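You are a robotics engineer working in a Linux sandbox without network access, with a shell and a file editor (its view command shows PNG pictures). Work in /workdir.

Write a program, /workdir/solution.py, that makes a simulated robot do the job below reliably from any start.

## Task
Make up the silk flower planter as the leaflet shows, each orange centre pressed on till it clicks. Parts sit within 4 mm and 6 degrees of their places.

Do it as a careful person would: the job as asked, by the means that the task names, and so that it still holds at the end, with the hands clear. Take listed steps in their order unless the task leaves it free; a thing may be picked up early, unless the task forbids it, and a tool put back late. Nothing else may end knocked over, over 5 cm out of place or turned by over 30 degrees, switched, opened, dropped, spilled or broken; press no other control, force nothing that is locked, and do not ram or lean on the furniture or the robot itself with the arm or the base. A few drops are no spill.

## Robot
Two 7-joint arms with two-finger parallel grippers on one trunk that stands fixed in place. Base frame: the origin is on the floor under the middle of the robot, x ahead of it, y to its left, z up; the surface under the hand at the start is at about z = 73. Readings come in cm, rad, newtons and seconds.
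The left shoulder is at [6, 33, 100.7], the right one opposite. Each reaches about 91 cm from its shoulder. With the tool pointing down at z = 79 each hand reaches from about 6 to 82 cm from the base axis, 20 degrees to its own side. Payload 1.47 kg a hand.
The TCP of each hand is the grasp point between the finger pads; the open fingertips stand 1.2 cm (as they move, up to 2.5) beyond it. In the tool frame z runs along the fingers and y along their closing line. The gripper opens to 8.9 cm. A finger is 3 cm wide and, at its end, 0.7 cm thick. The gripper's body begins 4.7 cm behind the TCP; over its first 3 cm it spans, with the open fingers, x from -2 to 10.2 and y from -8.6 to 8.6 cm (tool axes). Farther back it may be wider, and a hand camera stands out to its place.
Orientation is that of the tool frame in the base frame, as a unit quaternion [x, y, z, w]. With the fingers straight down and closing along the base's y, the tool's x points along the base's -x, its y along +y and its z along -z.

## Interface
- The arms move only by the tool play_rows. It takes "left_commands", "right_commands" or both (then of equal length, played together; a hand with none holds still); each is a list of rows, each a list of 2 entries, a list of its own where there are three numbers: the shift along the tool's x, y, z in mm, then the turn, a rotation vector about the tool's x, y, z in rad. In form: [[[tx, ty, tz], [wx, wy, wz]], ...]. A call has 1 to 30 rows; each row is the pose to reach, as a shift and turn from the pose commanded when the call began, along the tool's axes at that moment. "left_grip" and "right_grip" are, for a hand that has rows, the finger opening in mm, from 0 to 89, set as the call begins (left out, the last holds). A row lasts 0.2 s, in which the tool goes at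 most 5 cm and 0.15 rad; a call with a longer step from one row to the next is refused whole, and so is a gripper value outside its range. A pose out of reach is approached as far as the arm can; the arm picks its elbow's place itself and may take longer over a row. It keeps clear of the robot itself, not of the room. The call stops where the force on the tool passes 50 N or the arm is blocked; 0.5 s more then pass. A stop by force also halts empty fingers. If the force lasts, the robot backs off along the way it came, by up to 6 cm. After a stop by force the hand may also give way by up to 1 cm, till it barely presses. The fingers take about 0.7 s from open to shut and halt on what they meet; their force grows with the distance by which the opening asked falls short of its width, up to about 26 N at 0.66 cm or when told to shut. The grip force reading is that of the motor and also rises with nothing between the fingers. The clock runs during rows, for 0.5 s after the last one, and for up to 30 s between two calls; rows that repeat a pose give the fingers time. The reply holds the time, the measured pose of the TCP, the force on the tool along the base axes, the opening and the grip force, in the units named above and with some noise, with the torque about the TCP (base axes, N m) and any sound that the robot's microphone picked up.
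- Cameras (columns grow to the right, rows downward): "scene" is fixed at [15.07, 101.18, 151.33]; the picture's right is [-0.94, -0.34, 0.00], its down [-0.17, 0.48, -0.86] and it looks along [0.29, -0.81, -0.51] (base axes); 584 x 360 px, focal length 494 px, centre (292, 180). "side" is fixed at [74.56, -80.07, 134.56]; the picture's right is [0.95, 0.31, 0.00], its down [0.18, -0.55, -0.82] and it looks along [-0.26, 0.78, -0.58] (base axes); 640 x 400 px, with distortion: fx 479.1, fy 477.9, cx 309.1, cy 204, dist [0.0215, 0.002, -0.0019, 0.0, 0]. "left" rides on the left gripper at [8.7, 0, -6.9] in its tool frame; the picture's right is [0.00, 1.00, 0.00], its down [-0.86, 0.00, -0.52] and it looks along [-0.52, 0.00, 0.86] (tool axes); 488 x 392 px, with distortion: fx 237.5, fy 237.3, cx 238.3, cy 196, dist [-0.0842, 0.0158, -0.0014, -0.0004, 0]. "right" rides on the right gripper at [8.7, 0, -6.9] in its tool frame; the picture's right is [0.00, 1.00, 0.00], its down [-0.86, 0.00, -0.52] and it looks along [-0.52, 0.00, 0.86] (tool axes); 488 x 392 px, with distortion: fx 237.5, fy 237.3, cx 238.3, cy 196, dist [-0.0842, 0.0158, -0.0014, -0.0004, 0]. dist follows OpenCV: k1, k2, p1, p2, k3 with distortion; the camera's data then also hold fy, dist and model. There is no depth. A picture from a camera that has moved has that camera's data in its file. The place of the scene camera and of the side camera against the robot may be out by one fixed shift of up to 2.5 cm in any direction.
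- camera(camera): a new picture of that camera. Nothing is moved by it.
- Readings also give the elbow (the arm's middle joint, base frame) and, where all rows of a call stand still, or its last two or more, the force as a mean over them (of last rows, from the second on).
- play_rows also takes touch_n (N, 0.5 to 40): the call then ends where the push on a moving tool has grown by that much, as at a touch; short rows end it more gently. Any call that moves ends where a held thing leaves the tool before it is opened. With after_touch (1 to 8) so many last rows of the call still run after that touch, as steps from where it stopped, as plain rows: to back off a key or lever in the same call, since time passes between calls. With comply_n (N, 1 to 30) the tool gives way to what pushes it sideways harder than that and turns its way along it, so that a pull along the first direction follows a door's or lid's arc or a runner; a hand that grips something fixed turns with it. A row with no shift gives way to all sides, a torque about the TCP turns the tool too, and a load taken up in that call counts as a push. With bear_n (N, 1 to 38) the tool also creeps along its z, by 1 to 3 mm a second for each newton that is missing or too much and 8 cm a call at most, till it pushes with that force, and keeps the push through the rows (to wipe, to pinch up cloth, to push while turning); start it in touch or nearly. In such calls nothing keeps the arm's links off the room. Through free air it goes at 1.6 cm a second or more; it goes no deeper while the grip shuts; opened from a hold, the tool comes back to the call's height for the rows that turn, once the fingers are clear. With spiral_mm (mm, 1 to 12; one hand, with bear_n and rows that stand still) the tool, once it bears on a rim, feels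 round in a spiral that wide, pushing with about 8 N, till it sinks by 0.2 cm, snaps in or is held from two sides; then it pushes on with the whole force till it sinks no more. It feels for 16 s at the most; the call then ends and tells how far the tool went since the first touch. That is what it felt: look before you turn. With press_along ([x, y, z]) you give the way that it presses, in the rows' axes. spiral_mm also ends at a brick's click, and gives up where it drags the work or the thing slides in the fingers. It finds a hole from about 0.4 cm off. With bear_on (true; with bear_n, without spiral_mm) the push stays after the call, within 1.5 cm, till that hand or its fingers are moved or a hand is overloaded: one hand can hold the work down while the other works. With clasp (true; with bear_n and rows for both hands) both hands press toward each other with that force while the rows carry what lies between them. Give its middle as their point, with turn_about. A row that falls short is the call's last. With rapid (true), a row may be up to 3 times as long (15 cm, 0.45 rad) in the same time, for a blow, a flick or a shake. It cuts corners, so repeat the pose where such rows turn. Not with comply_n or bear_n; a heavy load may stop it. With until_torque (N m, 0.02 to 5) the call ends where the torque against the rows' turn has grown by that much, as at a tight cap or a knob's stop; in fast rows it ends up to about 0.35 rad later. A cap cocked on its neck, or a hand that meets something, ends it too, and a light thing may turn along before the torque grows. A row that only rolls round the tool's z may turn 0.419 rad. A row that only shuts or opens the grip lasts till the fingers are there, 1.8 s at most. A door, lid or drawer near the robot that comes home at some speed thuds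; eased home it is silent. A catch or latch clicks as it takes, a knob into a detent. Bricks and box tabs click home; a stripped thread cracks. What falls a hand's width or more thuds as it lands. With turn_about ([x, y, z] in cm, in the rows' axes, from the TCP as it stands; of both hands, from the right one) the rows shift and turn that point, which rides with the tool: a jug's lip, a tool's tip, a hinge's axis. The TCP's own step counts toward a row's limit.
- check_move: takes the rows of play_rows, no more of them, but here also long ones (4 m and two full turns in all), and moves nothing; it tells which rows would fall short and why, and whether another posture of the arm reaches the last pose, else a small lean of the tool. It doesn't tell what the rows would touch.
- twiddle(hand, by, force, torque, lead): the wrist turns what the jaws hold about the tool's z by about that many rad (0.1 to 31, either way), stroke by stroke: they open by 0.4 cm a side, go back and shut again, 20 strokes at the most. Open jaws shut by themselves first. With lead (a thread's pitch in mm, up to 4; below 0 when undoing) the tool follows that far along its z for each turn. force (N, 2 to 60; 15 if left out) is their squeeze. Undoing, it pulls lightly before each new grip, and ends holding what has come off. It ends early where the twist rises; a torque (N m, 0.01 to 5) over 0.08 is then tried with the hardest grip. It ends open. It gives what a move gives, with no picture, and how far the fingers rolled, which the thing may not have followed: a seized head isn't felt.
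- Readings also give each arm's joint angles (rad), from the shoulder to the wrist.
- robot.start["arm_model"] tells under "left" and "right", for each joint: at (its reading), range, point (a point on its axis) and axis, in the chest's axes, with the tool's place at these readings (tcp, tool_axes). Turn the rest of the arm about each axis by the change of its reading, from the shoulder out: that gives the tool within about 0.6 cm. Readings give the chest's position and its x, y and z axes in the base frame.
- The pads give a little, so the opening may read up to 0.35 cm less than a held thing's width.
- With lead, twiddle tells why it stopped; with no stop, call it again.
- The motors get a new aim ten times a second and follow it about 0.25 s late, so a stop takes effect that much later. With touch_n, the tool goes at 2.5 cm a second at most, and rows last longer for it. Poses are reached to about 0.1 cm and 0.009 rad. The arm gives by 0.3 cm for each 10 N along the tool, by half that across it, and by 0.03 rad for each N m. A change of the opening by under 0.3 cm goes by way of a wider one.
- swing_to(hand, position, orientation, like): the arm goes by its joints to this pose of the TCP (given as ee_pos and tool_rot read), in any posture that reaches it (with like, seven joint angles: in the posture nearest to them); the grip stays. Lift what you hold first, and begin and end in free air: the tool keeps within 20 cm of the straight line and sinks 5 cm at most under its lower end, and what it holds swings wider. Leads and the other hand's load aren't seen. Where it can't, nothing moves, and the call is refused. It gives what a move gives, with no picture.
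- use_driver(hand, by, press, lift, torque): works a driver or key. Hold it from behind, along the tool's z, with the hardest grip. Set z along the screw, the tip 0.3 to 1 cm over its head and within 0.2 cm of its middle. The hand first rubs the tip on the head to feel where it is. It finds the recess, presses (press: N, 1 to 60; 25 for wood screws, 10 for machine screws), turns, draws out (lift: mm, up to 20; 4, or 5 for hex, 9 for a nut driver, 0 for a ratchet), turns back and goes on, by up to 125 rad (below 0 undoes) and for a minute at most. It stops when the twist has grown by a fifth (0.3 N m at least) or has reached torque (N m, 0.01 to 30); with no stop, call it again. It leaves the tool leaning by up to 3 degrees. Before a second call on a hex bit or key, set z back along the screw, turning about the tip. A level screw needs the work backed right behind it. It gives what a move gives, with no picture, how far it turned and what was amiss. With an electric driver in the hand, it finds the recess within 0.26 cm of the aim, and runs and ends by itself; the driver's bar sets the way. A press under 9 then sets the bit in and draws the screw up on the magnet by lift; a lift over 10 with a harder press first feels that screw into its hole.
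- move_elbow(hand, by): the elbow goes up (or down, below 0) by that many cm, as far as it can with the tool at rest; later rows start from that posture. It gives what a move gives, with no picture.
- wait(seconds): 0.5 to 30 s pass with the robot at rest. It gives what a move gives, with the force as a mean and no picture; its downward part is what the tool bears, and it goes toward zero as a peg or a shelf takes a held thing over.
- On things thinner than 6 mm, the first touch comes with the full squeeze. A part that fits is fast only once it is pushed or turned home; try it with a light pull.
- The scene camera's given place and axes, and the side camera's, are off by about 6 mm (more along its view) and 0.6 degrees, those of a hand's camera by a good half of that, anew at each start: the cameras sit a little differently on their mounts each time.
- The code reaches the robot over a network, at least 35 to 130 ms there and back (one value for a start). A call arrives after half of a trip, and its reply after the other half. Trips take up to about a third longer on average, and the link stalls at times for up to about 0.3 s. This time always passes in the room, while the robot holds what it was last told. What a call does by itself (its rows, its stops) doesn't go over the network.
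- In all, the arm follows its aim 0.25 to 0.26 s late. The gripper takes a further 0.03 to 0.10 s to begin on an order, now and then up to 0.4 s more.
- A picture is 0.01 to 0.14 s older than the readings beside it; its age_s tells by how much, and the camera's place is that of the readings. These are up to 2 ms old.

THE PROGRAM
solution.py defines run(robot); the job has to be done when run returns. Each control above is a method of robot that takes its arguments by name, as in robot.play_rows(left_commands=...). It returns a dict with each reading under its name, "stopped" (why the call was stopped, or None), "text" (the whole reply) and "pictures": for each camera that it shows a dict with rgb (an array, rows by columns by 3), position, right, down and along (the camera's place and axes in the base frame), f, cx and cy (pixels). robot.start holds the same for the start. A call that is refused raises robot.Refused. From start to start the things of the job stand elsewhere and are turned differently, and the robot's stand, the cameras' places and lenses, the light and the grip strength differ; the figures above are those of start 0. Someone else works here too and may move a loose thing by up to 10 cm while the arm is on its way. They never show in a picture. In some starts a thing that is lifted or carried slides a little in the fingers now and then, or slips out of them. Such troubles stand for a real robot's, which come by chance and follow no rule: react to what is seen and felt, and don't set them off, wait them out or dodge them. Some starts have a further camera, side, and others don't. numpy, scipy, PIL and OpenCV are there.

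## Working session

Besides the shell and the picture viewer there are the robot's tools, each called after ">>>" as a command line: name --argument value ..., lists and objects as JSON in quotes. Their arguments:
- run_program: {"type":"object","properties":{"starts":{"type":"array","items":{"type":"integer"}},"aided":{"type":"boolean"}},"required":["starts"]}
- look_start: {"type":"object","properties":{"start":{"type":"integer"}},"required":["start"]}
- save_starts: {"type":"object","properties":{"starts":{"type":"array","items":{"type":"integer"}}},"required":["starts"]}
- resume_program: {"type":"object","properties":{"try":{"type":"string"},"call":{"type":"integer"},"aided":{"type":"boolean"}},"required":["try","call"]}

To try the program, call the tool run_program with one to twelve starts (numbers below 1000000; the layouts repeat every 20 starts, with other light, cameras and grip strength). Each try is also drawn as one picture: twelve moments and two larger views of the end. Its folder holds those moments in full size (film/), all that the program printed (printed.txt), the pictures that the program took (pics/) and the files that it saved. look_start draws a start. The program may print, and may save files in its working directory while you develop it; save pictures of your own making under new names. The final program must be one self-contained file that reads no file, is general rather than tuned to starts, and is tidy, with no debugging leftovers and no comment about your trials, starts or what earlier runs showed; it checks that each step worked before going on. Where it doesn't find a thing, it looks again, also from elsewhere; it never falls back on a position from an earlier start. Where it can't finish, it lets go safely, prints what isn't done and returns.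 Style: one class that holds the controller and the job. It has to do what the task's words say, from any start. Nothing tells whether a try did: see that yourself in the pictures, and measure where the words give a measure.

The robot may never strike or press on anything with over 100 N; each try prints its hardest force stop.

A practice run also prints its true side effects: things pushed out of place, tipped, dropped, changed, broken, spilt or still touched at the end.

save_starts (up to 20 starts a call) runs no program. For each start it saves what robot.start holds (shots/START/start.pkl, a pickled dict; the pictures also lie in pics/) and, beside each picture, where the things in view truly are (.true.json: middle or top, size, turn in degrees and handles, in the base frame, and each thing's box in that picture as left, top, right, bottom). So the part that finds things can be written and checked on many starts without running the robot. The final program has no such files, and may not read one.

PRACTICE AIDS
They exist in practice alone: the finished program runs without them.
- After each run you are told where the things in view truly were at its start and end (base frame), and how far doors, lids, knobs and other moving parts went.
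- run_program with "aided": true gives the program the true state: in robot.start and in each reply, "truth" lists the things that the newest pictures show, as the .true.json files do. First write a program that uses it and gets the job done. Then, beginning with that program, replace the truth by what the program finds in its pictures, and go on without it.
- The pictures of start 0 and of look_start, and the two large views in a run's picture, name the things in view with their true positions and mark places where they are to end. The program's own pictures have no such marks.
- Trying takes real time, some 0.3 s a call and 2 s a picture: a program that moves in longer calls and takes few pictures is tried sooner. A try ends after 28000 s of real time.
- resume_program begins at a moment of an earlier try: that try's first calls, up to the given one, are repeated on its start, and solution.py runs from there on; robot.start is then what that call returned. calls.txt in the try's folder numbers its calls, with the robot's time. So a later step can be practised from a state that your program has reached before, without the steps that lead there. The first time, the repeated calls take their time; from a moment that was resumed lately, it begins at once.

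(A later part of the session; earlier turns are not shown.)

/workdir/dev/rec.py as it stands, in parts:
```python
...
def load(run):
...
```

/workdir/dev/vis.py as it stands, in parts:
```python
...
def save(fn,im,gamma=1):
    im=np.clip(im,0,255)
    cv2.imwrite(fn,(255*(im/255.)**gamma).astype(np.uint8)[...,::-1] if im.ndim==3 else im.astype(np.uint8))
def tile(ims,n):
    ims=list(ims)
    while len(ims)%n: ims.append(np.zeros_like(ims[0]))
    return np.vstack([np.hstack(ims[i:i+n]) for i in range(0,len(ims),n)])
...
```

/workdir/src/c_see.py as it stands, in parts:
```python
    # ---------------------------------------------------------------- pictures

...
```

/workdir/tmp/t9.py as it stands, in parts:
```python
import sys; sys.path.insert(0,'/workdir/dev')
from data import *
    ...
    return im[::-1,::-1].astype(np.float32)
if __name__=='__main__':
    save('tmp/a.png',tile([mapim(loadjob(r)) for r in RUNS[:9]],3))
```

View /workdir/tmp/a.png

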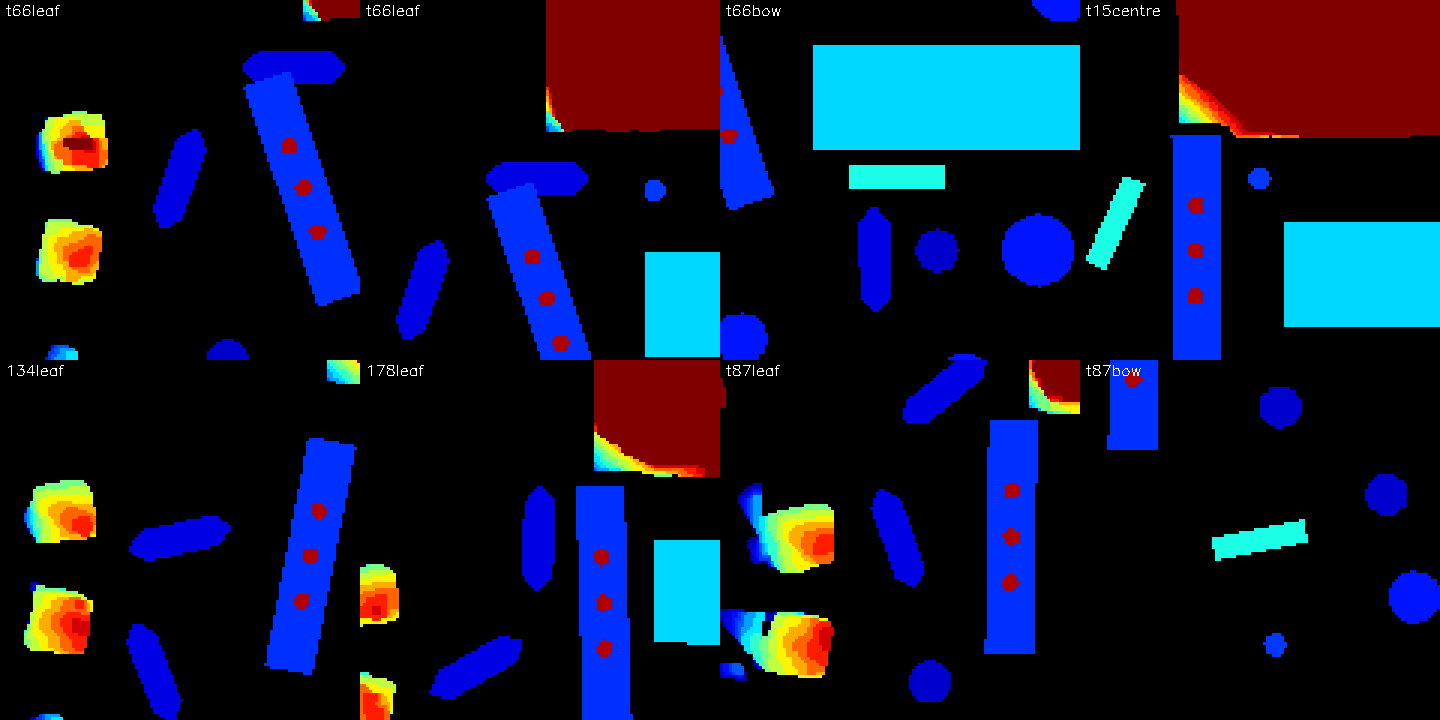

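>>> run_program --starts '[157,112,42,0]' --aided true

```text
start 157: the program ran to its end; ended at 448 s after 289 calls; force stops 0; side effects: none; picture: runs/013_start157/film.png
truly, at the start (base frame, cm): flower planter middle [56.9, 1.1, 75.4], turned -99.0 degrees; flower stem middle [51.8, 19.6, 80.0], turned -83.0 degrees; leaf pair middle [35.8, 21.1, 73.7], turned -123.0 degrees; flower calyx middle [34.9, 6.1, 73.5], turned 44.0 degrees; large pink petal cup middle [36.5, -31.5, 74.0], turned -6.0 degrees; small pink petal cup middle [48.8, -29.2, 74.0], turned 30.0 degrees; flower stem middle [55.6, 20.1, 80.0], turned -83.0 degrees; leaf pair middle [48.0, 29.2, 73.7], turned 11.0 degrees; flower calyx middle [66.9, 10.1, 73.5], turned 57.0 degrees; large yellow petal cup middle [51.4, -20.6, 74.0], turned 177.0 degrees; small yellow petal cup middle [57.2, -32.2, 74.0], turned -99.0 degrees; flower stem middle [59.3, 20.6, 80.0], turned -83.0 degrees; leaf pair middle [74.6, 33.5, 73.7], turned 154.0 degrees; flower calyx middle [40.1, -5.1, 73.5], turned -29.0 degrees; large purple petal cup middle [43.7, 2.5, 74.0], turned 79.0 degrees; small purple petal cup middle [63.2, -24.7, 74.0], turned -147.0 degrees
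truly, at the end (base frame, cm): flower planter middle [56.9, 1.1, 75.4], turned -99.0 degrees; flower stem middle [57.7, 0.9, 81.0], turned -83.0 degrees; leaf pair middle [35.9, 21.5, 73.7], turned -128.0 degrees; flower calyx middle [34.9, 6.1, 73.5], turned 44.0 degrees; large pink petal cup middle [36.5, -31.5, 74.0], turned -6.0 degrees; small pink petal cup middle [48.8, -29.2, 74.0], turned 30.0 degrees; flower stem middle [56.4, -7.7, 81.0], turned -83.0 degrees; leaf pair middle [48.0, 29.2, 73.7], turned 11.0 degrees; flower calyx middle [35.0, -10.5, 73.5], turned 38.0 degrees; large yellow petal cup middle [51.4, -20.6, 74.0], turned 177.0 degrees; small yellow petal cup middle [57.2, -32.2, 74.0], turned -99.0 degrees; flower stem middle [59.0, 9.6, 81.0], turned -83.0 degrees; leaf pair middle [74.6, 33.5, 73.7], turned 154.0 degrees; flower calyx middle [40.1, -5.1, 73.5], turned -29.0 degrees; large purple petal cup middle [43.7, 2.5, 74.0], turned 79.0 degrees; small purple petal cup middle [63.2, -24.7, 74.0], turned -147.0 degrees
Not finished: a leaf could not be put in its place.

start 112: the program ran to its end; ended at 221 s after 141 calls; force stops 0; side effects: flo pick is still touched; picture: runs/013_start112/film.png
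truly, at the start (base frame, cm): flower planter middle [56.7, 2.1, 75.4], turned -83.0 degrees; flower stem middle [61.1, 23.0, 80.0], turned -106.0 degrees; leaf pair middle [53.7, 33.2, 73.7], turned -117.0 degrees; flower calyx middle [35.5, 24.4, 73.5], turned 6.0 degrees; large pink petal cup middle [73.9, -25.2, 74.0], turned -117.0 degrees; small pink petal cup middle [46.7, -22.2, 74.0], turned 1.0 degrees; flower stem middle [64.8, 22.0, 80.0], turned -106.0 degrees; leaf pair middle [69.9, 33.6, 73.7], turned -102.0 degrees; flower calyx middle [43.6, 35.0, 73.5], turned 38.0 degrees; large yellow petal cup middle [68.2, -5.0, 74.0], turned 171.0 degrees; small yellow petal cup middle [45.7, 8.9, 74.0], turned 171.0 degrees; flower stem middle [68.4, 21.0, 80.0], turned -106.0 degrees; leaf pair middle [44.9, 17.7, 73.7], turned 155.0 degrees; flower calyx middle [47.3, 0.4, 73.5], turned -71.0 degrees; large purple petal cup middle [67.5, -13.5, 74.0], turned -173.0 degrees; small purple petal cup middle [39.9, -21.3, 74.0], turned 22.0 degrees
truly, at the end (base frame, cm): flower planter middle [56.7, 2.1, 75.4], turned -83.0 degrees; flower stem middle [61.1, 23.0, 80.0], turned -106.0 degrees; leaf pair middle [53.7, 33.2, 73.7], turned -117.0 degrees; flower calyx middle [35.5, 24.4, 73.5], turned 6.0 degrees; large pink petal cup middle [73.9, -25.2, 74.0], turned -117.0 degrees; small pink petal cup middle [46.7, -22.2, 74.0], turned 1.0 degrees; flower stem middle [64.8, 22.0, 80.0], turned -106.0 degrees; leaf pair middle [69.9, 33.6, 73.7], turned -102.0 degrees; flower calyx middle [43.6, 35.0, 73.5], turned 38.0 degrees; large yellow petal cup middle [37.9, 0.1, 74.0], turned 172.0 degrees; small yellow petal cup middle [45.7, 8.9, 74.0],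 turned 171.0 degrees; flower stem middle [68.4, 21.0, 80.0], turned -106.0 degrees; leaf pair middle [44.9, 17.7, 73.7], turned 155.0 degrees; flower calyx middle [47.3, 0.4, 73.5], turned -71.0 degrees; large purple petal cup middle [67.5, -13.5, 74.0], turned -173.0 degrees; small purple petal cup middle [39.9, -21.3, 74.0], turned 22.0 degrees
Not finished: the bow did not go in.

start 42: the program ran to its end; ended at 858 s after 509 calls; force stops 0; side effects: none; picture: runs/013_start42/film.png
truly, at the start (base frame, cm): flower planter middle [49.8, -8.9, 75.4], turned -90.0 degrees; flower stem middle [50.5, 12.9, 80.0], turned -87.0 degrees; leaf pair middle [28.4, -0.8, 73.7], turned 93.0 degrees; flower calyx middle [37.4, 16.1, 73.5], turned 67.0 degrees; large pink petal cup middle [42.7, -27.6, 74.0], turned 91.0 degrees; small pink petal cup middle [30.1, -27.7, 74.0], turned -83.0 degrees; flower stem middle [54.3, 13.1, 80.0], turned -87.0 degrees; leaf pair middle [50.0, 21.7, 73.7], turned -116.0 degrees; flower calyx middle [25.3, 12.9, 73.5], turned -68.0 degrees; large yellow petal cup middle [39.6, -15.6, 74.0], turned -101.0 degrees; small yellow petal cup middle [37.4, -4.7, 74.0], turned 114.0 degrees; flower stem middle [58.1, 13.2, 80.0], turned -87.0 degrees; leaf pair middle [66.7, 23.1, 73.7], turned -21.0 degrees; flower calyx middle [42.3, 26.2, 73.5], turned -167.0 degrees; large purple petal cup middle [57.0, -28.0, 74.0], turned 175.0 degrees; small purple petal cup middle [58.5, -5.1, 74.0], turned 38.0 degrees
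truly, at the end (base frame, cm): flower planter middle [49.8, -8.9, 75.4], turned -90.0 degrees; flower stem middle [50.7, -0.1, 81.0], turned -78.0 degrees; leaf pair middle [50.6, -9.0, 80.8], turned 90.0 degrees; flower calyx middle [50.6, -17.8, 84.6], turned 67.0 degrees; large pink petal cup middle [50.7, 0.0, 86.1], turned 44.0 degrees; small pink petal cup middle [50.7, -0.1, 86.9], turned -88.0 degrees; flower stem middle [50.7, -8.9, 81.0], turned -77.0 degrees; leaf pair middle [50.6, -17.8, 80.8], turned -90.0 degrees; flower calyx middle [50.7, -0.1, 84.6], turned -68.0 degrees; large yellow petal cup middle [50.6, -9.0, 86.1], turned -101.0 degrees; small yellow petal cup middle [50.6, -8.9, 86.9], turned 113.0 degrees; flower stem middle [50.6, -17.8, 81.0], turned -87.0 degrees; leaf pair middle [50.7, -0.1, 80.8], turned -115.0 degrees; flower calyx middle [50.7, -8.9, 84.6], turned 142.0 degrees; large purple petal cup middle [50.6, -17.7, 86.1], turned 136.0 degrees; small purple petal cup middle [58.5, -5.1, 74.0], turned 38.0 degrees
Not finished: no way was found to take a small to its place.

start 0: the program ran to its end; ended at 19 s after 12 calls; force stops 0; side effects: none; picture: runs/013_start0/film.png
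truly, at the start (base frame, cm): flower planter middle [64.3, -11.0, 75.4], turned -90.0 degrees; flower stem middle [65.1, 10.8, 80.0], turned -103.0 degrees; leaf pair middle [38.5, 2.3, 73.7], turned 48.0 degrees; flower calyx middle [82.6, 26.7, 73.5], turned -160.0 degrees; large pink petal cup middle [64.3, -32.9, 74.0], turned -119.0 degrees; small pink petal cup middle [43.1, -12.6, 74.0], turned 20.0 degrees; flower stem middle [68.8, 9.9, 80.0], turned -103.0 degrees; leaf pair middle [52.5, 9.8, 73.7], turned 144.0 degrees; flower calyx middle [39.4, -5.3, 73.5], turned -103.0 degrees; large yellow petal cup middle [73.7, -6.9, 74.0], turned -178.0 degrees; small yellow petal cup middle [73.5, -23.2, 74.0], turned -142.0 degrees; flower stem middle [72.5, 9.0, 80.0], turned -103.0 degrees; leaf pair middle [50.8, 20.7, 73.7], turned 64.0 degrees; flower calyx middle [56.1, -15.0, 73.5], turned -87.0 degrees; large purple petal cup middle [45.6, -25.3, 74.0], turned 163.0 degrees; small purple petal cup middle [50.7, -9.4, 74.0], turned 170.0 degrees
truly, at the end (base frame, cm): flower planter middle [64.3, -11.0, 75.4], turned -90.0 degrees; flower stem middle [65.1, 10.8, 80.0], turned -103.0 degrees; leaf pair middle [38.5, 2.3, 73.7], turned 48.0 degrees; flower calyx middle [82.6, 26.7, 73.5], turned -160.0 degrees; large pink petal cup middle [64.3, -32.9, 74.0], turned -119.0 degrees; small pink petal cup middle [43.1, -12.6, 74.0], turned 20.0 degrees; flower stem middle [68.8, 9.9, 80.0], turned -103.0 degrees; leaf pair middle [52.5, 9.8, 73.7], turned 144.0 degrees; flower calyx middle [39.4, -5.3, 73.5], turned -103.0 degrees; large yellow petal cup middle [73.7, -6.9, 74.0], turned -178.0 degrees; small yellow petal cup middle [73.5, -23.2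, 74.0], turned -142.0 degrees; flower stem middle [72.5, 9.0, 80.0], turned -103.0 degrees; leaf pair middle [50.8, 20.7, 73.7], turned 64.0 degrees; flower calyx middle [56.1, -15.0, 73.5], turned -87.0 degrees; large purple petal cup middle [45.6, -25.3, 74.0], turned 163.0 degrees; small purple petal cup middle [50.7, -9.4, 74.0], turned 170.0 degrees
Not finished: the planter was not found.
```

```bash
cd /workdir; grep -v '^  #' runs/013_start42/log.txt | grep -v settle | cut -c1-210 | head -150
```

```text
parts [('small', 'pur', [58.5, -5.1], 0.84), ('large', 'pin', [42.8, -27.6], 0.84), ('large', 'pur', [57.0, -27.9], 0.84), ('large', 'yel', [39.6, -15.6], 0.84), ('centre', 'ora', [48.8, -28.7], 0.83), ('bow', 
CLEAR small purple [58.5 -5.1 73. ] left 16 3.1
  inspect small [0.14 0.03 0.  ] 0.0 0.8
  grasp [58.7 -5.1 76.6 10.  16.   0. ] 3.6
  at grasp [2.7  0.17 0.  ] 0.16 err [-0.02  0.01 -0.04]
  refind small [([58.5, -5.1, 73.0], 0.83), ([100.4, -10.7, 73.0], 0.61), ([89.9, 1.2, 73.0], 0.29), ([71.7, 3.1, 73.0], 0.21)]
CLEAR small purple [58.5 -5.1 73. ] left 16 3.1
  inspect small [0.17 0.05 0.  ] 0.0 0.8
  grasp [58.7 -5.1 76.6 10.  16.   0. ] 3.6
  at grasp [2.67 0.12 0.  ] 0.19 err [ 0.03 -0.05 -0.02]
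  refind small [([58.5, -5.1, 73.0], 0.83), ([100.4, -10.7, 73.0], 0.62), ([90.3, 1.2, 73.0], 0.3), ([71.6, 3.1, 73.0], 0.21)]
CLEAR small purple [58.5 -5.1 73. ] left 16 3.1
  inspect small [0.17 0.05 0.  ] 0.0 0.8
  grasp [58.7 -5.1 76.6 10.  16.   0. ] 3.6
  at grasp [2.73 0.12 0.  ] 0.18 err [ 0.02  0.09 -0.02]
  refind small [([58.5, -5.1, 73.0], 0.83), ([100.4, -10.7, 73.0], 0.62), ([89.9, 1.2, 73.0], 0.29), ([71.6, 3.1, 73.0], 0.21)]
CLEAR small purple [58.5 -5.1 73. ] left 16 3.1
  inspect small [0.15 0.07 0.  ] 0.0 0.79
  grasp [58.7 -5.  76.6 10.  16.   0. ] 3.6
  at grasp [2.67 0.09 0.  ] 0.19 err [ 0.08  0.03 -0.05]
  refind small [([58.5, -5.1, 73.0], 0.83), ([100.3, -10.6, 73.0], 0.6), ([90.1, 1.2, 73.0], 0.29), ([71.7, 3.1, 73.0], 0.2)]
CLEAR centre orange [52.5  6.5 73. ] left 8 4.9
  inspect centre [-0.03  0.05  0.  ] 0.0 0.75
  grasp [52.5  6.6 76.9 90.   8.   0. ] 4.0
  at grasp [0.51 0.08 0.  ] 0.01 err [ 0.03 -0.02 -0.04]
  refind centre [([52.4, 6.5, 73.0], 0.75)]
CLEAR centre orange [52.4  6.5 73. ] left 8 4.9
  inspect centre [0.03 0.09 0.  ] 0.0 0.74
  grasp [52.5  6.7 76.9 90.   8.   0. ] 4.0
  at grasp [0.52 0.15 0.  ] 0.01 err [-0.09 -0.03 -0.01]
  refind centre [([52.5, 6.5, 73.0], 0.73)]
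CLEAR centre orange [52.5  6.5 73. ] left 8 4.9
  inspect centre [-0.01  0.09  0.  ] 0.0 0.73
  grasp [52.4  6.7 76.9 90.   8.   0. ] 4.0
  at grasp [0.42 0.07 0.  ] 0.0 err [-0.03 -0.06 -0.02]
  refind centre [([52.5, 6.5, 73.0], 0.71)]
CLEAR centre orange [52.5  6.5 73. ] left 8 4.9
  inspect centre [-0.01  0.1   0.  ] 0.0 0.73
  grasp [52.5  6.7 76.9 90.   8.   0. ] 4.0
  at grasp [0.43 0.14 0.  ] 0.01 err [-0.01  0.01  0.02]
  refind centre [([52.5, 6.5, 73.0], 0.7)]
PLAN bow bow [29.4 24.1 73. ] left 0 True 0.7
  inspect bow [ 0.   -0.07  0.  ] -0.0 0.85
  grasp [29.4 24.  79.7 62.   0.   0. ] 0.3
  at grasp [0.01 0.01 0.  ] 0.85 err [0.08 0.   0.03]
  peek lifted bow [ 0.11 -0.03  0.  ] 0.4 0.83 w 1.62
  setting [ 47.2 -13.2  81.2  89.8  -0.    0. ] 0.5
  peek hover bow [ 0.06 -0.06  0.  ] -0.1 0.83 w 1.62
  ring [-0.01 -0.01  0.  ] 0.21
  probe [0. 0.] foot [ 0.02 -0.06] over seat 0.01 over entry -3.19 None
  peek seated bow [0.06 0.   0.  ] 0.6 0.85 w 1.62
  TRUE []
PLAN stem pink [50.5 12.9 73.5] left 8 True 0.6
  inspect stem [-0.04 -0.08  0.  ] 0.0 0.78
  grasp [50.2 12.8 83.8 10.   8.   0. ] 0.1
  at grasp [ 0.05 -0.    0.  ] 0.64 err [-0.01 -0.04 -0.03]
  peek lifted stem [ 0.12 -0.03  0.  ] 0.0 0.4 w 0.86
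  setting [50.4 -0.2 84.8 20.   8.   0. ] 0.0
  peek hover stem [ 0.12 -0.04  0.  ] 0.0 0.44 w 0.86
  ring [-0.01  0.04  0.  ] 0.05
  probe [0. 0.] foot [ 0.01 -0.12] over seat 0.04 over entry -3.16 None
  peek seated stem [-0.46 -0.06  0.  ] 0.0 0.41 w 0.86
  TRUE [('stem', [0.0, 0.0], 1.5, -78.0, 0)]
PLAN stem yellow [54.3 13.1 73.5] left 8 True 0.6
  inspect stem [-0.07 -0.12  0.  ] 0.0 0.79
  grasp [54.  13.  83.8 10.   8.   0. ] 0.1
  at grasp [0.03 0.01 0.  ] 0.65 err [ 0.02 -0.07 -0.13]
  peek lifted stem [ 0.11 -0.03  0.  ] 0.0 0.5 w 0.86
  setting [50.4 -9.  84.7 20.   8.   0. ] 0.0
  peek hover stem [ 0.09 -0.1   0.  ] 0.0 0.45 w 0.86
  ring [-0.03 -0.01  0.  ] 0.07
  probe [0. 0.] foot [-0.01 -0.11] over seat 0.01 over entry -3.19 None
  peek seated stem [ 0.24 -0.2   0.  ] 0.0 0.35 w 0.86
  TRUE [('stem', [0.1, -0.1], 1.5, -78.0, 0)]
PLAN stem purple [58.1 13.3 73.5] left 16 True 1.1
  inspect stem [-0.05 -0.05  0.  ] 0.0 0.76
  grasp [57.6 13.1 84.  20.  16.   0. ] 0.0
  at grasp [ 0.05 -0.04  0.  ] 0.75 err [ 0.03 -0.1  -0.08]
  peek lifted stem [0.12 0.06 0.  ] 0.0 0.57 w 0.86
  setting [ 50.1 -17.9  84.9  20.   16.    0. ] 0.0
  peek hover stem [ 0.08 -0.05  0.  ] 0.0 0.5 w 0.86
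  ring [0. 0. 0.] 0.05
  probe [0. 0.] foot [ 0.02 -0.1 ] over seat 0.01 over entry -3.19 None
  peek seated stem [-0.63 -0.28  0.  ] 0.0 0.35 w 0.86
  TRUE [('stem', [0.0, -0.1], 1.5, -87.0, 0)]
PLAN leaf purple [49.9 21.7 73. ] left 0 True 4.5
  inspect leaf [0.02 0.   0.  ] -0.4 0.86
  grasp [49.9 21.7 75.6 63.6  0.   0. ] 0.3
  at grasp [-0.01  0.01  0.  ] 0.85 err [ 0.09  0.02 -0.09]
  peek lifted leaf [ 0.15 -0.02  0.  ] 0.0 0.85 w 1.84
  setting [ 50.6 -17.6  82.6  89.8  -0.    0. ] 4.2
  peek hover leaf [-0.07  0.01  0.  ] 0.1 0.61 w 1.84
  probe [0. 0.] foot [ 0.05 -0.14] over seat 0.21 over entry -7.19 None
  push 0.21 None
  push 0.21 None
  push 0.19 None
  peek seated leaf [-0.83  0.02  0.  ] 2.0 0.51 w 1.84
  TRUE [('leaf pair', [0.0, -0.1], 7.1, -90.0, 0), ('stem', [0.0, -0.1], 1.5, -87.0, 0)]
PLAN leaf yellow [28.3 -0.8 73. ] left 0 True 4.5
  inspect leaf [-0.   -0.02  0.  ] -0.6 0.84
  grasp [28.3 -0.8 75.6 93.3  0.   0. ] 0.5
  at grasp [ 0.   -0.01  0.  ] 0.77 err [ 0.04 -0.08 -0.05]
  peek lifted leaf [-0.15  0.04  0.  ] 1.9 0.73 w 1.85
  setting [50.6 -9.  82.7 89.8 -0.   0. ] 4.0
  peek hover leaf [-0.25  0.06  0.  ] -0.4 0.6 w 1.85
  probe [0. 0.] foot [ 0.01 -0.1 ] over seat 0.18 over entry -7.22 None
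  peek seated leaf [-0.96  0.04  0.  ] 1.1 0.53 w 1.85
  TRUE [('leaf pair', [-0.0, 0.0], 7.1, 90.0, 0), ('stem', [0.1, 0.0], 1.5, -77.0, 0)]
PLAN leaf pink [66.6 23.2 73. ] left -8 True 3.4
  inspect leaf [ 0.1  -0.11  0.  ] -0.5 0.84
  grasp [ 66.7  23.   75.8 159.1  -8.    0. ] 4.4
  at grasp [ 0.04 -0.    0.  ] 0.84 err [-0.04 -0.05 -0.09]
PLAN leaf pink [66.7 23.1 73. ] left -16 True 4.4
  inspect leaf [-0.07 -0.05  0.  ] -0.7 0.84
  grasp [ 66.7  23.   75.9 158.4 -16.    0. ] 1.9
  at grasp [0.04 0.01 0.  ] 0.85 err [ 0.    0.01 -0.07]
PLAN leaf pink [66.6 23.  73. ] left -16 True 4.4
  inspect leaf [-0.05 -0.    0.  ] -0.9 0.84
  grasp [ 66.6  23.   75.9 157.5 -16.    0. ] 1.9
  at grasp [-0.    0.01  0.  ] 0.85 err [0.   0.06 0.  ]
  peek lifted leaf [-0.06  0.39  0.  ] -5.9 0.65 w 1.64
  setting [ 50.7  -0.2  83.1  89.8 -16.    0. ] 0.5
  peek hover leaf [-0.29  0.36  0.  ] -8.8 0.54 w 1.6
  probe [0. 0.] foot [ 0.03 -0.02] over seat 7.27 over entry -0.13 None
  peek miss leaf [-0.31  0.47  0.  ] -9.8 0.5 w 1.6
  probe [0.   0.18] foot [0.03 0.14] over seat 7.35 over entry -0.05 None
  peek miss leaf [-0.36  0.53  0.  ] -8.9 0.51 w 1.6
  probe [ 0.   -0.22] foot [ 0.01 -0.34] over seat 3.96 over entry -3.44 None
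  push 3.98 None
  push 3.98 None
  push 3.98 None
  peek seated leaf [-0.85  0.32  0.  ] -6.5 0.47 w 1.6
  TRUE [('stem', [0.0, 0.0], 1.5, -78.0, 0), ('leaf pair', [0.0, 0.0], 7.1, -115.0, 0)]
PLAN calyx purple [37.4 16.1 73. ] left 0 True 0.3
  inspect calyx [-0.04  0.03  0.  ] 0.0 0.82
  grasp [37.4 16.2 75.6 20.   0.   0. ] 0.0
  at grasp [-0.1   0.02  0.  ] 0.79 err [-0.01 -0.11 -0.06]
  peek lifted calyx [-0.1   0.06  0.  ] 0.0 0.78 w 3.28
  setting [ 50.5 -17.7  86.6  20.   -0.    0. ] 0.2
  peek hover calyx [-0.08 -0.02  0.  ] 0.0 0.75 w 3.28
  probe [0. 0.] foot [ 0.   -0.13] over seat -0.01 over entry -3.41 None
  peek seated calyx [-0.14 -0.02  0.  ] 0.0 0.53 w 3.28
  TRUE [('calyx', [0.0, -0.1], 11.1, 67.0, 0), ('leaf pair', [0.0, -0.1], 7.1, -90.0, 0), ('stem', [0.0, -0.1], 1.5, -87.0, 0)]
PLAN calyx pink [25.2 12.9 73. ] left 0 True 0.0
  inspect calyx [-0.02  0.06  0.  ] 0.0 0.82
  grasp [25.2 12.9 75.6 20.   0.   0. ] 0.0
  at grasp [-0.15  0.02  0.  ] 0.77 err [ 0.01 -0.01  0.04]
  peek lifted calyx [-0.04  0.06  0.  ] 0.0 0.76 w 3.27
  setting [50.6 -0.1 86.7 20.  -0.   0. ] 0.0
  peek hover calyx [-0.04  0.05  0.  ] 0.0 0.69 w 3.27
```

View /workdir/runs/013_start42/film.png

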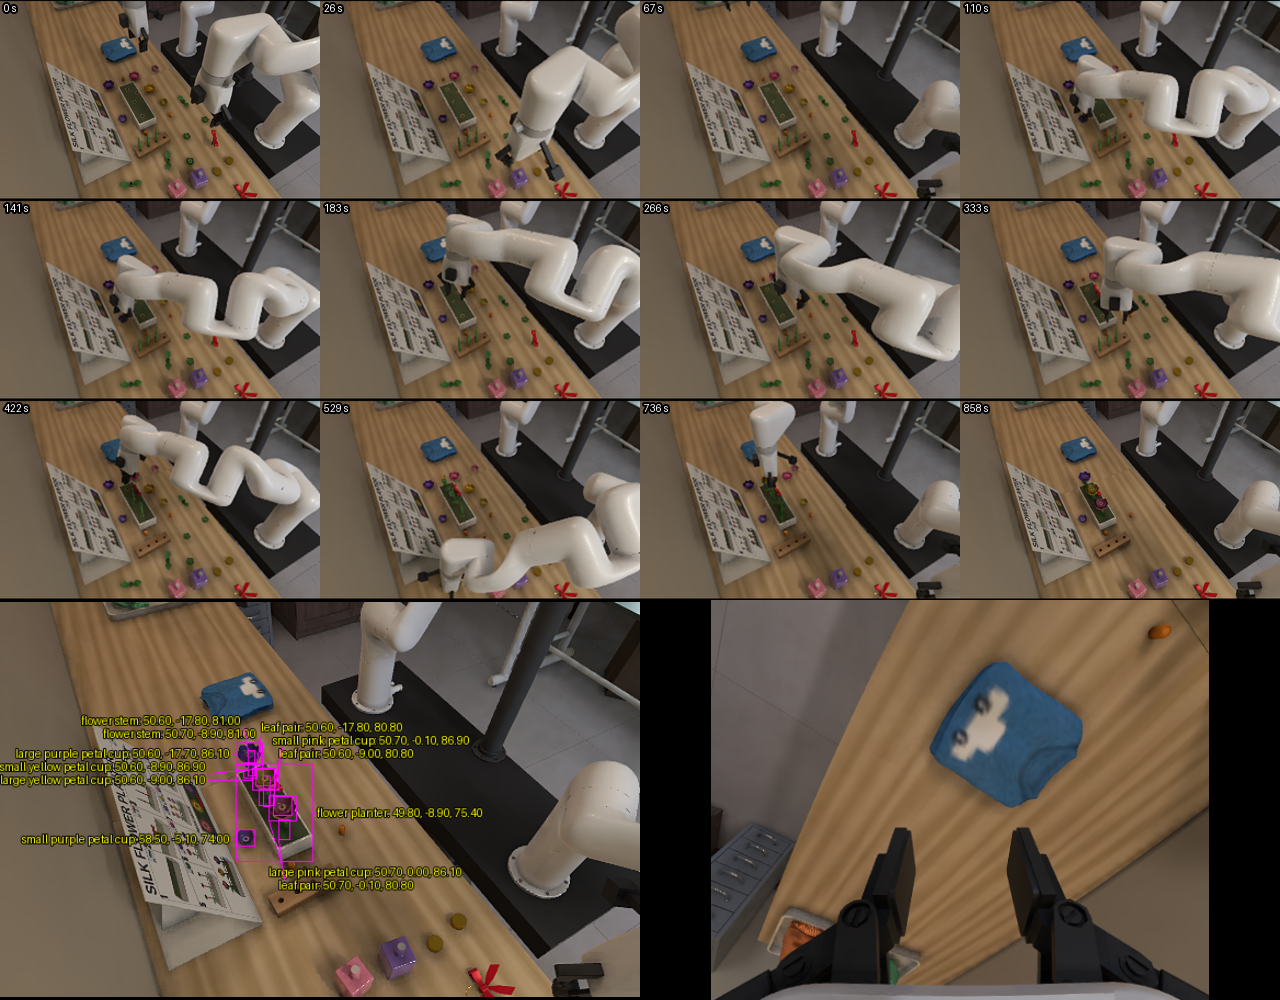

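```bash
cd /workdir; grep -v '^  #' runs/013_start42/log.txt | grep -E 'PLAN|probe|push|lifted|DROP' | cut -c1-150 | tail -38; echo; echo ==== 157; grep -v '^  #' runs/013_start157/log.txt | grep -v settle | grep -v TRUE| cut -c1-150 | sed -n '2,60p'; echo ==== 112;  grep -v '^  #' runs/013_start112/log.txt | grep -v settle | cut -c1-150 | sed -n '2,24p'
```

```text
PLAN leaf yellow [28.3 -0.8 73. ] left 0 True 4.5
  peek lifted leaf [-0.15  0.04  0.  ] 1.9 0.73 w 1.85
  probe [0. 0.] foot [ 0.01 -0.1 ] over seat 0.18 over entry -7.22 None
PLAN leaf pink [66.6 23.2 73. ] left -8 True 3.4
PLAN leaf pink [66.7 23.1 73. ] left -16 True 4.4
PLAN leaf pink [66.6 23.  73. ] left -16 True 4.4
  peek lifted leaf [-0.06  0.39  0.  ] -5.9 0.65 w 1.64
  probe [0. 0.] foot [ 0.03 -0.02] over seat 7.27 over entry -0.13 None
  probe [0.   0.18] foot [0.03 0.14] over seat 7.35 over entry -0.05 None
  probe [ 0.   -0.22] foot [ 0.01 -0.34] over seat 3.96 over entry -3.44 None
  push 3.98 None
  push 3.98 None
  push 3.98 None
PLAN calyx purple [37.4 16.1 73. ] left 0 True 0.3
  peek lifted calyx [-0.1   0.06  0.  ] 0.0 0.78 w 3.28
  probe [0. 0.] foot [ 0.   -0.13] over seat -0.01 over entry -3.41 None
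PLAN calyx pink [25.2 12.9 73. ] left 0 True 0.0
  peek lifted calyx [-0.04  0.06  0.  ] 0.0 0.76 w 3.27
  probe [0. 0.] foot [ 0.08 -0.1 ] over seat 0.0 over entry -3.4 None
PLAN calyx yellow [42.3 26.2 73. ] left 16 True 2.3
  peek lifted calyx [-0.07  0.    0.  ] 0.0 0.77 w 3.21
  probe [0. 0.] foot [ 0.02 -0.08] over seat -0.01 over entry -3.41 None
PLAN large pink [ 42.8 -27.6  73. ] right 0 True 1.3
PLAN large yellow [ 39.6 -15.6  73. ] right 0 True 1.0
  peek lifted large [ 0.04 -0.01  0.  ] 0.0 0.83 w 5.68
  probe [0. 0.] foot [0.04 0.02] over seat -0.11 over entry -2.51 None
PLAN large pink [ 36.7 -24.4  73. ] right 0 True 0.3
  peek lifted large [ 0.04 -0.01  0.  ] 0.0 0.84 w 5.78
  probe [0. 0.] foot [0.05 0.05] over seat -0.04 over entry -2.44 None
PLAN large purple [ 57.  -27.9  73. ] right 0 True 0.3
  peek lifted large [0.04 0.01 0.  ] 0.0 0.83 w 5.72
  probe [0. 0.] foot [ 0.06 -0.04] over seat -0.05 over entry -2.45 None
PLAN small pink [ 30.1 -27.7  73. ] right 0 True 0.0
  peek lifted small [-0.07  0.19  0.  ] 0.0 0.73 w 3.84
  probe [0. 0.] foot [-0.01 -0.02] over seat 0.06 over entry -1.04 None
PLAN small yellow [37.4 -4.7 73. ] right 0 True 0.0
  peek lifted small [-0.11 -0.02  0.  ] 0.0 0.82 w 4.1
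  probe [0. 0.] foot [0.03 0.05] over seat 0.07 over entry -1.03 None

==== 157
CLEAR calyx green [66.9 10.  73. ] left 16 3.1
  inspect calyx [0.03 0.07 0.  ] 0.0 0.81
  grasp [66.9 10.1 76.  10.  16.   0. ] 1.1
  at grasp [-0.14 -0.07  0.  ] 0.35 err [-0.02  0.05  0.01]
  peek lifted calyx [-0.    0.04  0.  ] 0.0 0.72 w 3.26
  set down [ 35.  -10.5  76.1 -10.   16.    0. ]
PLAN bow bow [ 41.  -15.3  73. ] left 0 True 0.5
  inspect bow [0.01 0.05 0.  ] -0.1 0.85
  grasp [ 41.  -15.3  79.7  38.7   0.    0. ] 0.1
  at grasp [0.03 0.03 0.  ] 0.84 err [-0.    0.   -0.02]
  peek lifted bow [0. 0. 0.] 0.0 0.0 w 1.59
  setting [53.6 -2.9 81.2 81.  -0.   0. ] 0.4
  peek hover bow [0.07 0.12 0.  ] 0.2 0.84 w 1.59
  ring [0.03 0.02 0.  ] 0.17
  probe [0. 0.] foot [ 0.   -0.02] over seat 0.0 over entry -3.2 None
  peek seated bow [-0.02  0.12  0.  ] 0.7 0.86 w 1.59
PLAN stem pink [59.3 20.6 73.5] left -8 True 0.6
  inspect stem [-0.03 -0.05  0.  ] 0.0 0.75
  grasp [59.5 20.6 83.9 20.  -8.   0. ] 0.0
  at grasp [0.04 0.08 0.  ] 0.75 err [ 0.06 -0.05 -0.  ]
  peek lifted stem [ 0.15 -0.06  0.  ] 0.0 0.69 w 0.86
  setting [59.2  9.7 84.9 20.  -8.   0. ] 0.0
  peek hover stem [ 0.01 -0.13  0.  ] 0.0 0.45 w 0.86
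  ring [-0.    0.01  0.  ] 0.05
  probe [0. 0.] foot [-0.07  0.02] over seat -0.0 over entry -3.2 None
  peek seated stem [-0.05 -0.09  0.  ] 0.0 0.41 w 0.86
PLAN stem yellow [51.8 19.6 73.5] left 8 True 0.6
  inspect stem [-0.03 -0.04  0.  ] 0.0 0.77
  grasp [51.5 19.5 83.9 20.   8.   0. ] 0.0
  at grasp [0.16 0.02 0.  ] 0.73 err [-0.03  0.01  0.05]
  peek lifted stem [ 0.2  -0.18  0.  ] 0.0 0.33 w 0.87
  setting [57.4  0.8 85.  20.   8.   0. ] 0.0
  peek hover stem [-0.08 -0.12  0.  ] 0.0 0.43 w 0.87
  ring [0.02 0.01 0.  ] 0.09
  probe [0. 0.] foot [-0.05 -0.04] over seat 0.0 over entry -3.2 None
  peek seated stem [ 0.41 -0.39  0.  ] 0.0 0.31 w 0.87
PLAN stem purple [55.5 20.1 73.5] left 0 True 0.0
  inspect stem [-0.11 -0.04  0.  ] 0.0 0.76
  grasp [55.4 20.  83.7 20.   0.   0. ] 0.0
  at grasp [0.11 0.07 0.  ] 0.72 err [-0.01 -0.   -0.06]
  peek lifted stem [ 0.14 -0.16  0.  ] 0.0 0.43 w 0.88
  setting [56.2 -7.8 84.7 20.  -0.   0. ] 0.0
  peek hover stem [-0.01 -0.22  0.  ] 0.0 0.39 w 0.88
  ring [0.03 0.03 0.  ] 0.07
  probe [0. 0.] foot [-0.04 -0.01] over seat 0.01 over entry -3.19 None
  peek seated stem [-0.54 -0.38  0.  ] 0.0 0.28 w 0.88
PLAN leaf yellow [35.7 21.  73. ] left -8 True 5.2
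  inspect leaf [0.01 0.07 0.  ] -0.4 0.85
  grasp [35.7 21.1 75.9 57.  -8.   0. ] 0.2
  at grasp [0.04 0.03 0.  ] 0.85 err [-0.02 -0.02 -0.13]
PLAN leaf yellow [35.7 21.1 73. ] left -8 True 5.2
  inspect leaf [-0.    0.07  0.  ] -0.4 0.86
  grasp [35.7 21.1 75.9 56.6 -8.   0. ] 0.2
  at grasp [0.   0.01 0.  ] 0.85 err [-0.01  0.06 -0.13]
PLAN leaf yellow [35.7 21.2 73. ] left -8 True 5.2
  inspect leaf [0.01 0.01 0.  ] -0.1 0.85
  grasp [35.7 21.2 75.9 56.5 -8.   0. ] 0.2
  at grasp [0.   0.03 0.  ] 0.85 err [-0.03 -0.03 -0.12]
PLAN leaf yellow [35.8 21.2 73. ] left -8 True 5.2
==== 112
CLEAR large yellow [68.2 -5.1 73. ] right 8 4.5
  inspect large [0.04 0.06 0.  ] 0.0 0.85
  grasp [ 68.1  -5.   75.7 -20.    8.    0. ] 3.5
  at grasp [-0.05  0.07  0.  ] 0.83 err [ 0.03  0.22 -0.06]
  peek lifted large [-0.03  0.1   0.  ] 0.0 0.83 w 5.62
  set down [ 37.8   0.1  75.7 -20.    8.    0. ]
PLAN bow bow [44.4 -7.5 73. ] left 0 True 1.1
  inspect bow [-0.02  0.02  0.  ] 0.0 0.85
  grasp [44.4 -7.5 79.7 56.6  0.   0. ] 0.2
  at grasp [0.06 0.   0.  ] 0.86 err [ 0.01  0.1  -0.12]
  peek lifted bow [ 0.07 -0.    0.  ] -0.2 0.83 w 1.6
  setting [54.6 -2.5 81.1 97.2 -0.   0. ] 0.5
  peek hover bow [ 0.03 -0.02  0.  ] 0.1 0.62 w 1.6
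  ring [0.04 0.03 0.  ] 0.11
  probe [0. 0.] foot [-0.03 -0.02] over seat 3.04 over entry -0.16 None
  peek miss bow [ 0.02 -0.02  0.  ] 0.1 0.63 w 1.6
  probe [0.  0.1] foot [-0.02  0.1 ] over seat 3.13 over entry -0.07 None
  peek miss bow [ 0.03 -0.02  0.  ] 0.2 0.63 w 1.6
  probe [ 0.03 -0.12] foot [ 0.01 -0.06] over seat 3.11 over entry -0.09 None
  peek miss bow [ 0.03 -0.02  0.  ] 0.3 0.62 w 1.6
  probe [ 0.03 -0.17] foot [-0.06 -0.17] over seat 3.15 over entry -0.05 None
  peek miss bow [ 0.02 -0.05  0.  ] -0.1 0.62 w 1.6
  probe [-0.02  0.2 ] foot [0.   0.11] over seat 3.15 over entry -0.05 None
```

```bash
cd /workdir; cat > dev/pic.py <<'E'
"""python dev/pic.py RUN ncols zoom x0,y0,x1,y1 pic pic ...  -> tmp/a.png"""
import sys; sys.path.insert(0,'/workdir/dev')
from vis import *; from rec import load
import glob
def pics(run):
    return [r['pictures'][kw['camera']] for n,name,kw,r in load(run) if name=='camera']
def R(s): return sorted(glob.glob(f'/workdir/runs/*{s}'))[-1]
if __name__=='__main__':
    n=int(sys.argv[1]); z=float(sys.argv[2]); b=[int(v) for v in sys.argv[3].split(',')]; ims=[]
    for a in sys.argv[4:]:
        if 'start' in a: P=pics(R(a)); continue
        im=P[int(a)]['rgb'][b[1]:b[3],b[0]:b[2]]; im=cv2.resize(im,None,fx=z,fy=z,interpolation=cv2.INTER_CUBIC); cv2.putText(im,a,(3,14),0,0.5,(255,255,255)); ims.append(im)
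    save('/workdir/tmp/a.png',tile(ims,n).astype(np.float32),0.75)
E
grep -n -A45 'PLAN bow' runs/013_start112/log.txt | grep -v settle | cut -c1-170; grep -A14 'PLAN leaf' runs/013_start157/log.txt | head -16| cut -c1-170; grep -A14 'PLAN large pink' runs/013_start42/log.txt | head -14| cut -c1-170
```

```text
75:PLAN bow bow [44.4 -7.5 73. ] left 0 True 1.1
76-  #67 t130 r n18 [34.18, -53.84, 104.04] F [-0.3, 0.6, 0.3] w 8.89 {'right_grip': 89.0}  
77-  #68 t135 l n20 [44.62, -6.82, 86.05] F [0.5, 0.0, -0.3] w 4.99 {'left_grip': 50.0}  
78-  #69 pic29 left
79-  inspect bow [-0.02  0.02  0.  ] 0.0 0.85
80-  grasp [44.4 -7.5 79.7 56.6  0.   0. ] 0.2
81-  #70 t137 l n4 [44.25, -7.13, 81.89] F [-0.5, -0.3, 0.4] w 3.42 {'left_grip': 34.0}  
82-  #71 t138 l n1 [44.24, -7.12, 81.88] F [-0.6, 0.4, 0.4] w 3.42   
84-  #72 t138 l n1 [44.24, -7.34, 82.02] F [0.3, 0.4, 0.6] w 3.42   
86-  #73 t139 l n1 [44.38, -7.39, 82.09] F [0.0, 0.6, -0.8] w 3.42   
88-  #74 t142 l n9 [44.42, -7.34, 79.57] F [0.1, 0.4, 0.4] w 3.42 {'touch_n': 5}  
89-  #75 pic30 left
90-  at grasp [0.06 0.   0.  ] 0.86 err [ 0.01  0.1  -0.12]
91-  #76 t143 l n1 [44.42, -7.34, 79.59] F [-0.7, 0.6, 0.0] w 1.6 {'left_grip': 0.0}  
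92-  #77 pic31 left
93-  #78 t145 l n6 [44.29, -7.29, 82.58] F [-0.6, -0.5, -0.8] w 1.6   
94-  #79 pic32 left
95-  peek lifted bow [ 0.07 -0.    0.  ] -0.2 0.83 w 1.6
96-  setting [54.6 -2.5 81.1 97.2 -0.   0. ] 0.5
97-  #80 t147 l n8 [54.58, -2.34, 87.73] F [0.0, 0.0, 0.6] w 1.6   
98-  #81 pic33 left
99-  peek hover bow [ 0.03 -0.02  0.  ] 0.1 0.62 w 1.6
100-  ring [0.04 0.03 0.  ] 0.11
101-  #82 t150 l n9 [54.66, -2.4, 84.6] F [0.2, -0.3, 0.3] w 1.6   
103-  #83 t150 l n1 [54.57, -2.46, 84.76] F [0.8, 0.7, 0.5] w 1.6   
105-  #84 t153 l n30 [54.67, -2.42, 84.13] F [-1.2, 0.3, -0.3] w 1.6 {'touch_n': 3.5} stopped in row 8 (left hand): touch;  
106-  probe [0. 0.] foot [-0.03 -0.02] over seat 3.04 over entry -0.16 None
107-  #85 pic34 left
108-  peek miss bow [ 0.02 -0.02  0.  ] 0.1 0.63 w 1.6
109-  #86 t154 l n3 [54.73, -2.35, 84.62] F [-0.1, -0.2, -1.1] w 1.6   
110-  #87 t155 l n2 [54.68, -2.27, 84.82] F [0.4, -0.1, 0.0] w 1.6   
112-  #88 t157 l n30 [54.68, -2.3, 84.22] F [0.1, -0.2, -0.3] w 1.6 {'touch_n': 3.5} stopped in row 9 (left hand): touch;  
113-  probe [0.  0.1] foot [-0.02  0.1 ] over seat 3.13 over entry -0.07 None
114-  #89 pic35 left
115-  peek miss bow [ 0.03 -0.02  0.  ] 0.2 0.63 w 1.6
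116-  #90 t159 l n3 [54.69, -2.22, 84.67] F [0.3, -0.7, 0.8] w 1.6   
117-  #91 t160 l n2 [54.79, -2.41, 84.8] F [0.1, -0.3, 0.4] w 1.6   
119-  #92 t162 l n30 [54.71, -2.46, 84.2] F [-0.6, 0.5, 0.2] w 1.6 {'touch_n': 3.5} stopped in row 7 (left hand): touch;  
120-  probe [ 0.03 -0.12] foot [ 0.01 -0.06] over seat 3.11 over entry -0.09 None
PLAN leaf yellow [35.7 21.  73. ] left -8 True 5.2
  #145 t259 l n13 [36.09, 21.6, 81.72] F [-0.5, -0.3, -0.2] w 4.94 {'left_grip': 50.0}  
  #146 pic57 left
  inspect leaf [0.01 0.07 0.  ] -0.4 0.85
  grasp [35.7 21.1 75.9 57.  -8.   0. ] 0.2
  #147 t261 l n5 [35.78, 21.05, 78.05] F [0.7, 0.1, -0.8] w 3.57 {'left_grip': 36.0}  
  #148 t262 l n1 [35.77, 21.05, 78.06] F [0.8, 0.1, 0.4] w 3.57   
    settle [ 0.08  0.01 -0.06] [-0.22 -0.03 -0.1 ]
  #149 t264 l n8 [35.67, 21.02, 75.74] F [-0.3, 0.3, -0.2] w 3.57 {'touch_n': 5}  
  #150 pic58 left
  at grasp [0.04 0.03 0.  ] 0.85 err [-0.02 -0.02 -0.13]
  #151 t265 l n1 [35.67, 21.03, 75.76] F [-0.3, 0.1, 0.5] w 2.32 {'left_grip': 0.0}  
  #152 t266 l n3 [35.67, 21.03, 75.76] F [-0.7, -0.2, -0.3] w 3.61 {'left_grip': 36.0}  
  #153 t268 l n4 [35.77, 21.02, 78.12] F [0.9, 0.0, 0.3] w 3.61   
PLAN leaf yellow [35.7 21.1 73. ] left -8 True 5.2
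  #154 t271 l n5 [36.07, 21.8, 81.83] F [-0.1, 0.2, 0.6] w 4.95 {'left_grip': 50.0}  
PLAN large pink [ 42.8 -27.6  73. ] right 0 True 1.3
  #404 t693 l n23 [33.95, 54.25, 103.28] F [0.5, -0.3, -0.3] w 8.88 {'left_grip': 89.0}  
  #405 t698 r n19 [42.09, -27.65, 82.53] F [0.2, -0.9, -0.4] w 7.0 {'right_grip': 69.5}  
  #406 pic141 right
  inspect large [-0.05 -0.14  0.  ] 0.0 0.85
  grasp [  42.7  -27.7   75.4 -170.     0.     0. ] 1.0
  #407 t699 r n4 [42.69, -27.59, 78.37] F [0.4, -0.1, -0.2] w 7.0 {'right_grip': 69.5}  
  #408 t700 r n1 [42.69, -27.61, 78.39] F [-0.9, -0.2, 0.3] w 7.0   
    settle [0.01 0.11 0.16] [ 0.25 -0.21 -0.13]
  #409 t701 r n1 [42.7, -27.63, 78.27] F [0.2, 0.4, -0.5] w 7.0   
    settle [0.02 0.09 0.04] [ 0.25 -0.21 -0.13]
  #410 t703 r n9 [42.73, -27.69, 75.5] F [0.4, -0.8, 0.3] w 7.0 {'touch_n': 5}  
  #411 pic142 right
  at grasp [ 4.53 -1.67  0.  ] 0.21 err [0.05 0.03 0.07]
```

```bash
cd /workdir; python dev/pic.py 3 1 0,0,488,392 013_start112 29 33 34 013_start42 141 142 143
```

```text
(no output)
```

View /workdir/tmp/a.png

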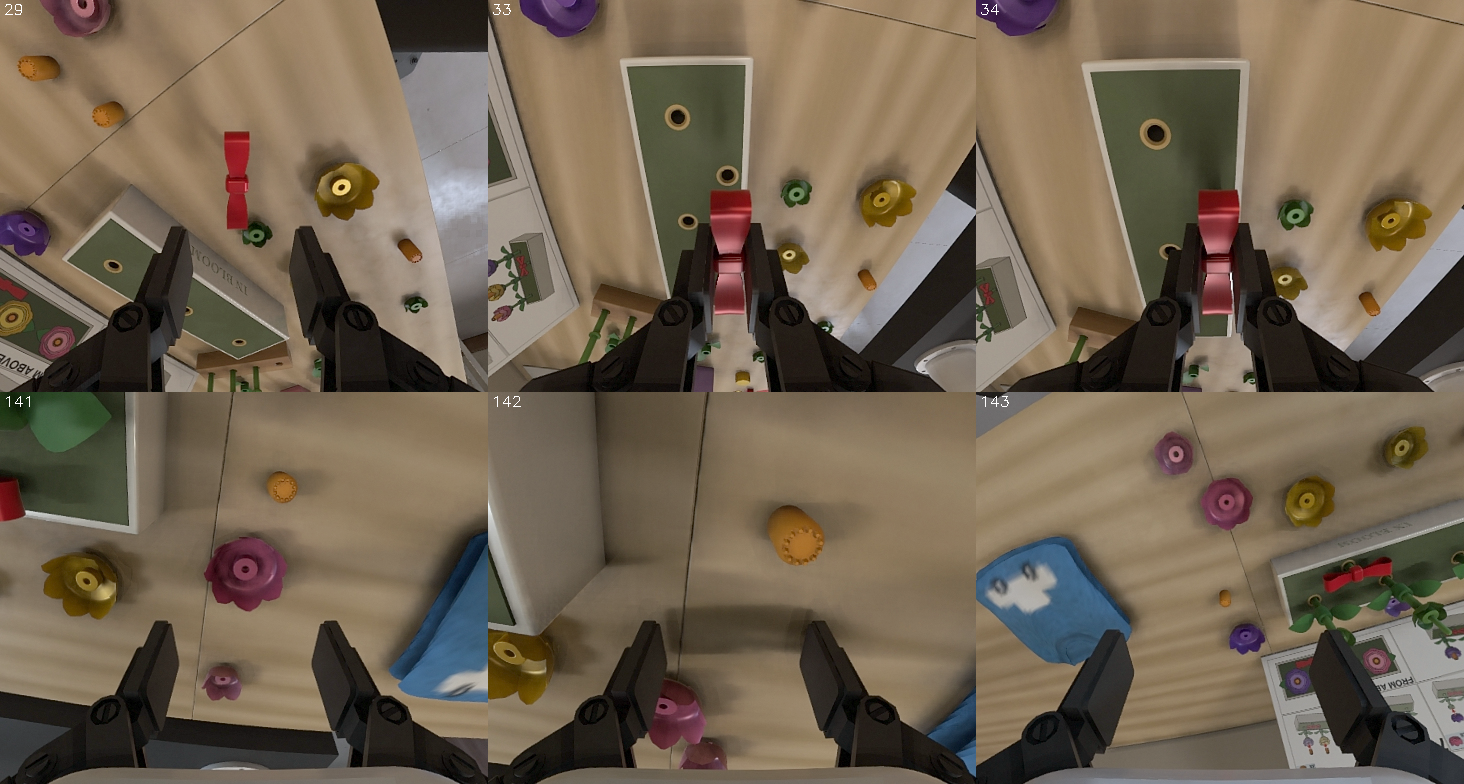

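```bash
cd /workdir; python dev/pic.py 5 2.6 185,150,305,340 013_start112 30 32 33 34 45 013_start42 $(grep -A30 'PLAN bow' runs/013_start42/log.txt | grep -o 'pic[0-9]*' | tr -d 'pic' | head -6 | tail -5); grep probe runs/013_start112/log.txt
```

```text
  probe [0. 0.] foot [-0.03 -0.02] over seat 3.04 over entry -0.16 None
  probe [0.  0.1] foot [-0.02  0.1 ] over seat 3.13 over entry -0.07 None
  probe [ 0.03 -0.12] foot [ 0.01 -0.06] over seat 3.11 over entry -0.09 None
  probe [ 0.03 -0.17] foot [-0.06 -0.17] over seat 3.15 over entry -0.05 None
  probe [-0.02  0.2 ] foot [0.   0.11] over seat 3.15 over entry -0.05 None
  probe [ 0.08 -0.17] foot [ 0.07 -0.12] over seat 3.15 over entry -0.05 None
  probe [-0.05  0.23] foot [-0.08  0.02] over seat 2.95 over entry -0.25 None
  probe [-0.05  0.23] foot [-0.06  0.21] over seat 3.23 over entry 0.03 None
  probe [0.1  0.03] foot [0.18 0.  ] over seat 3.26 over entry 0.06 None
  probe [ 0.05 -0.25] foot [ 0.09 -0.29] over seat 3.29 over entry 0.09 None
  probe [0.08 0.05] foot [0.13 0.03] over seat 3.21 over entry 0.01 None
  probe [0.05 0.23] foot [-0.04  0.24] over seat 3.26 over entry 0.06 None
  probe [0.1 0.2] foot [0.08 0.27] over seat 3.29 over entry 0.09 None
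  probe [ 0.   -0.25] foot [-0.08 -0.08] over seat 3.0 over entry -0.2 None
```

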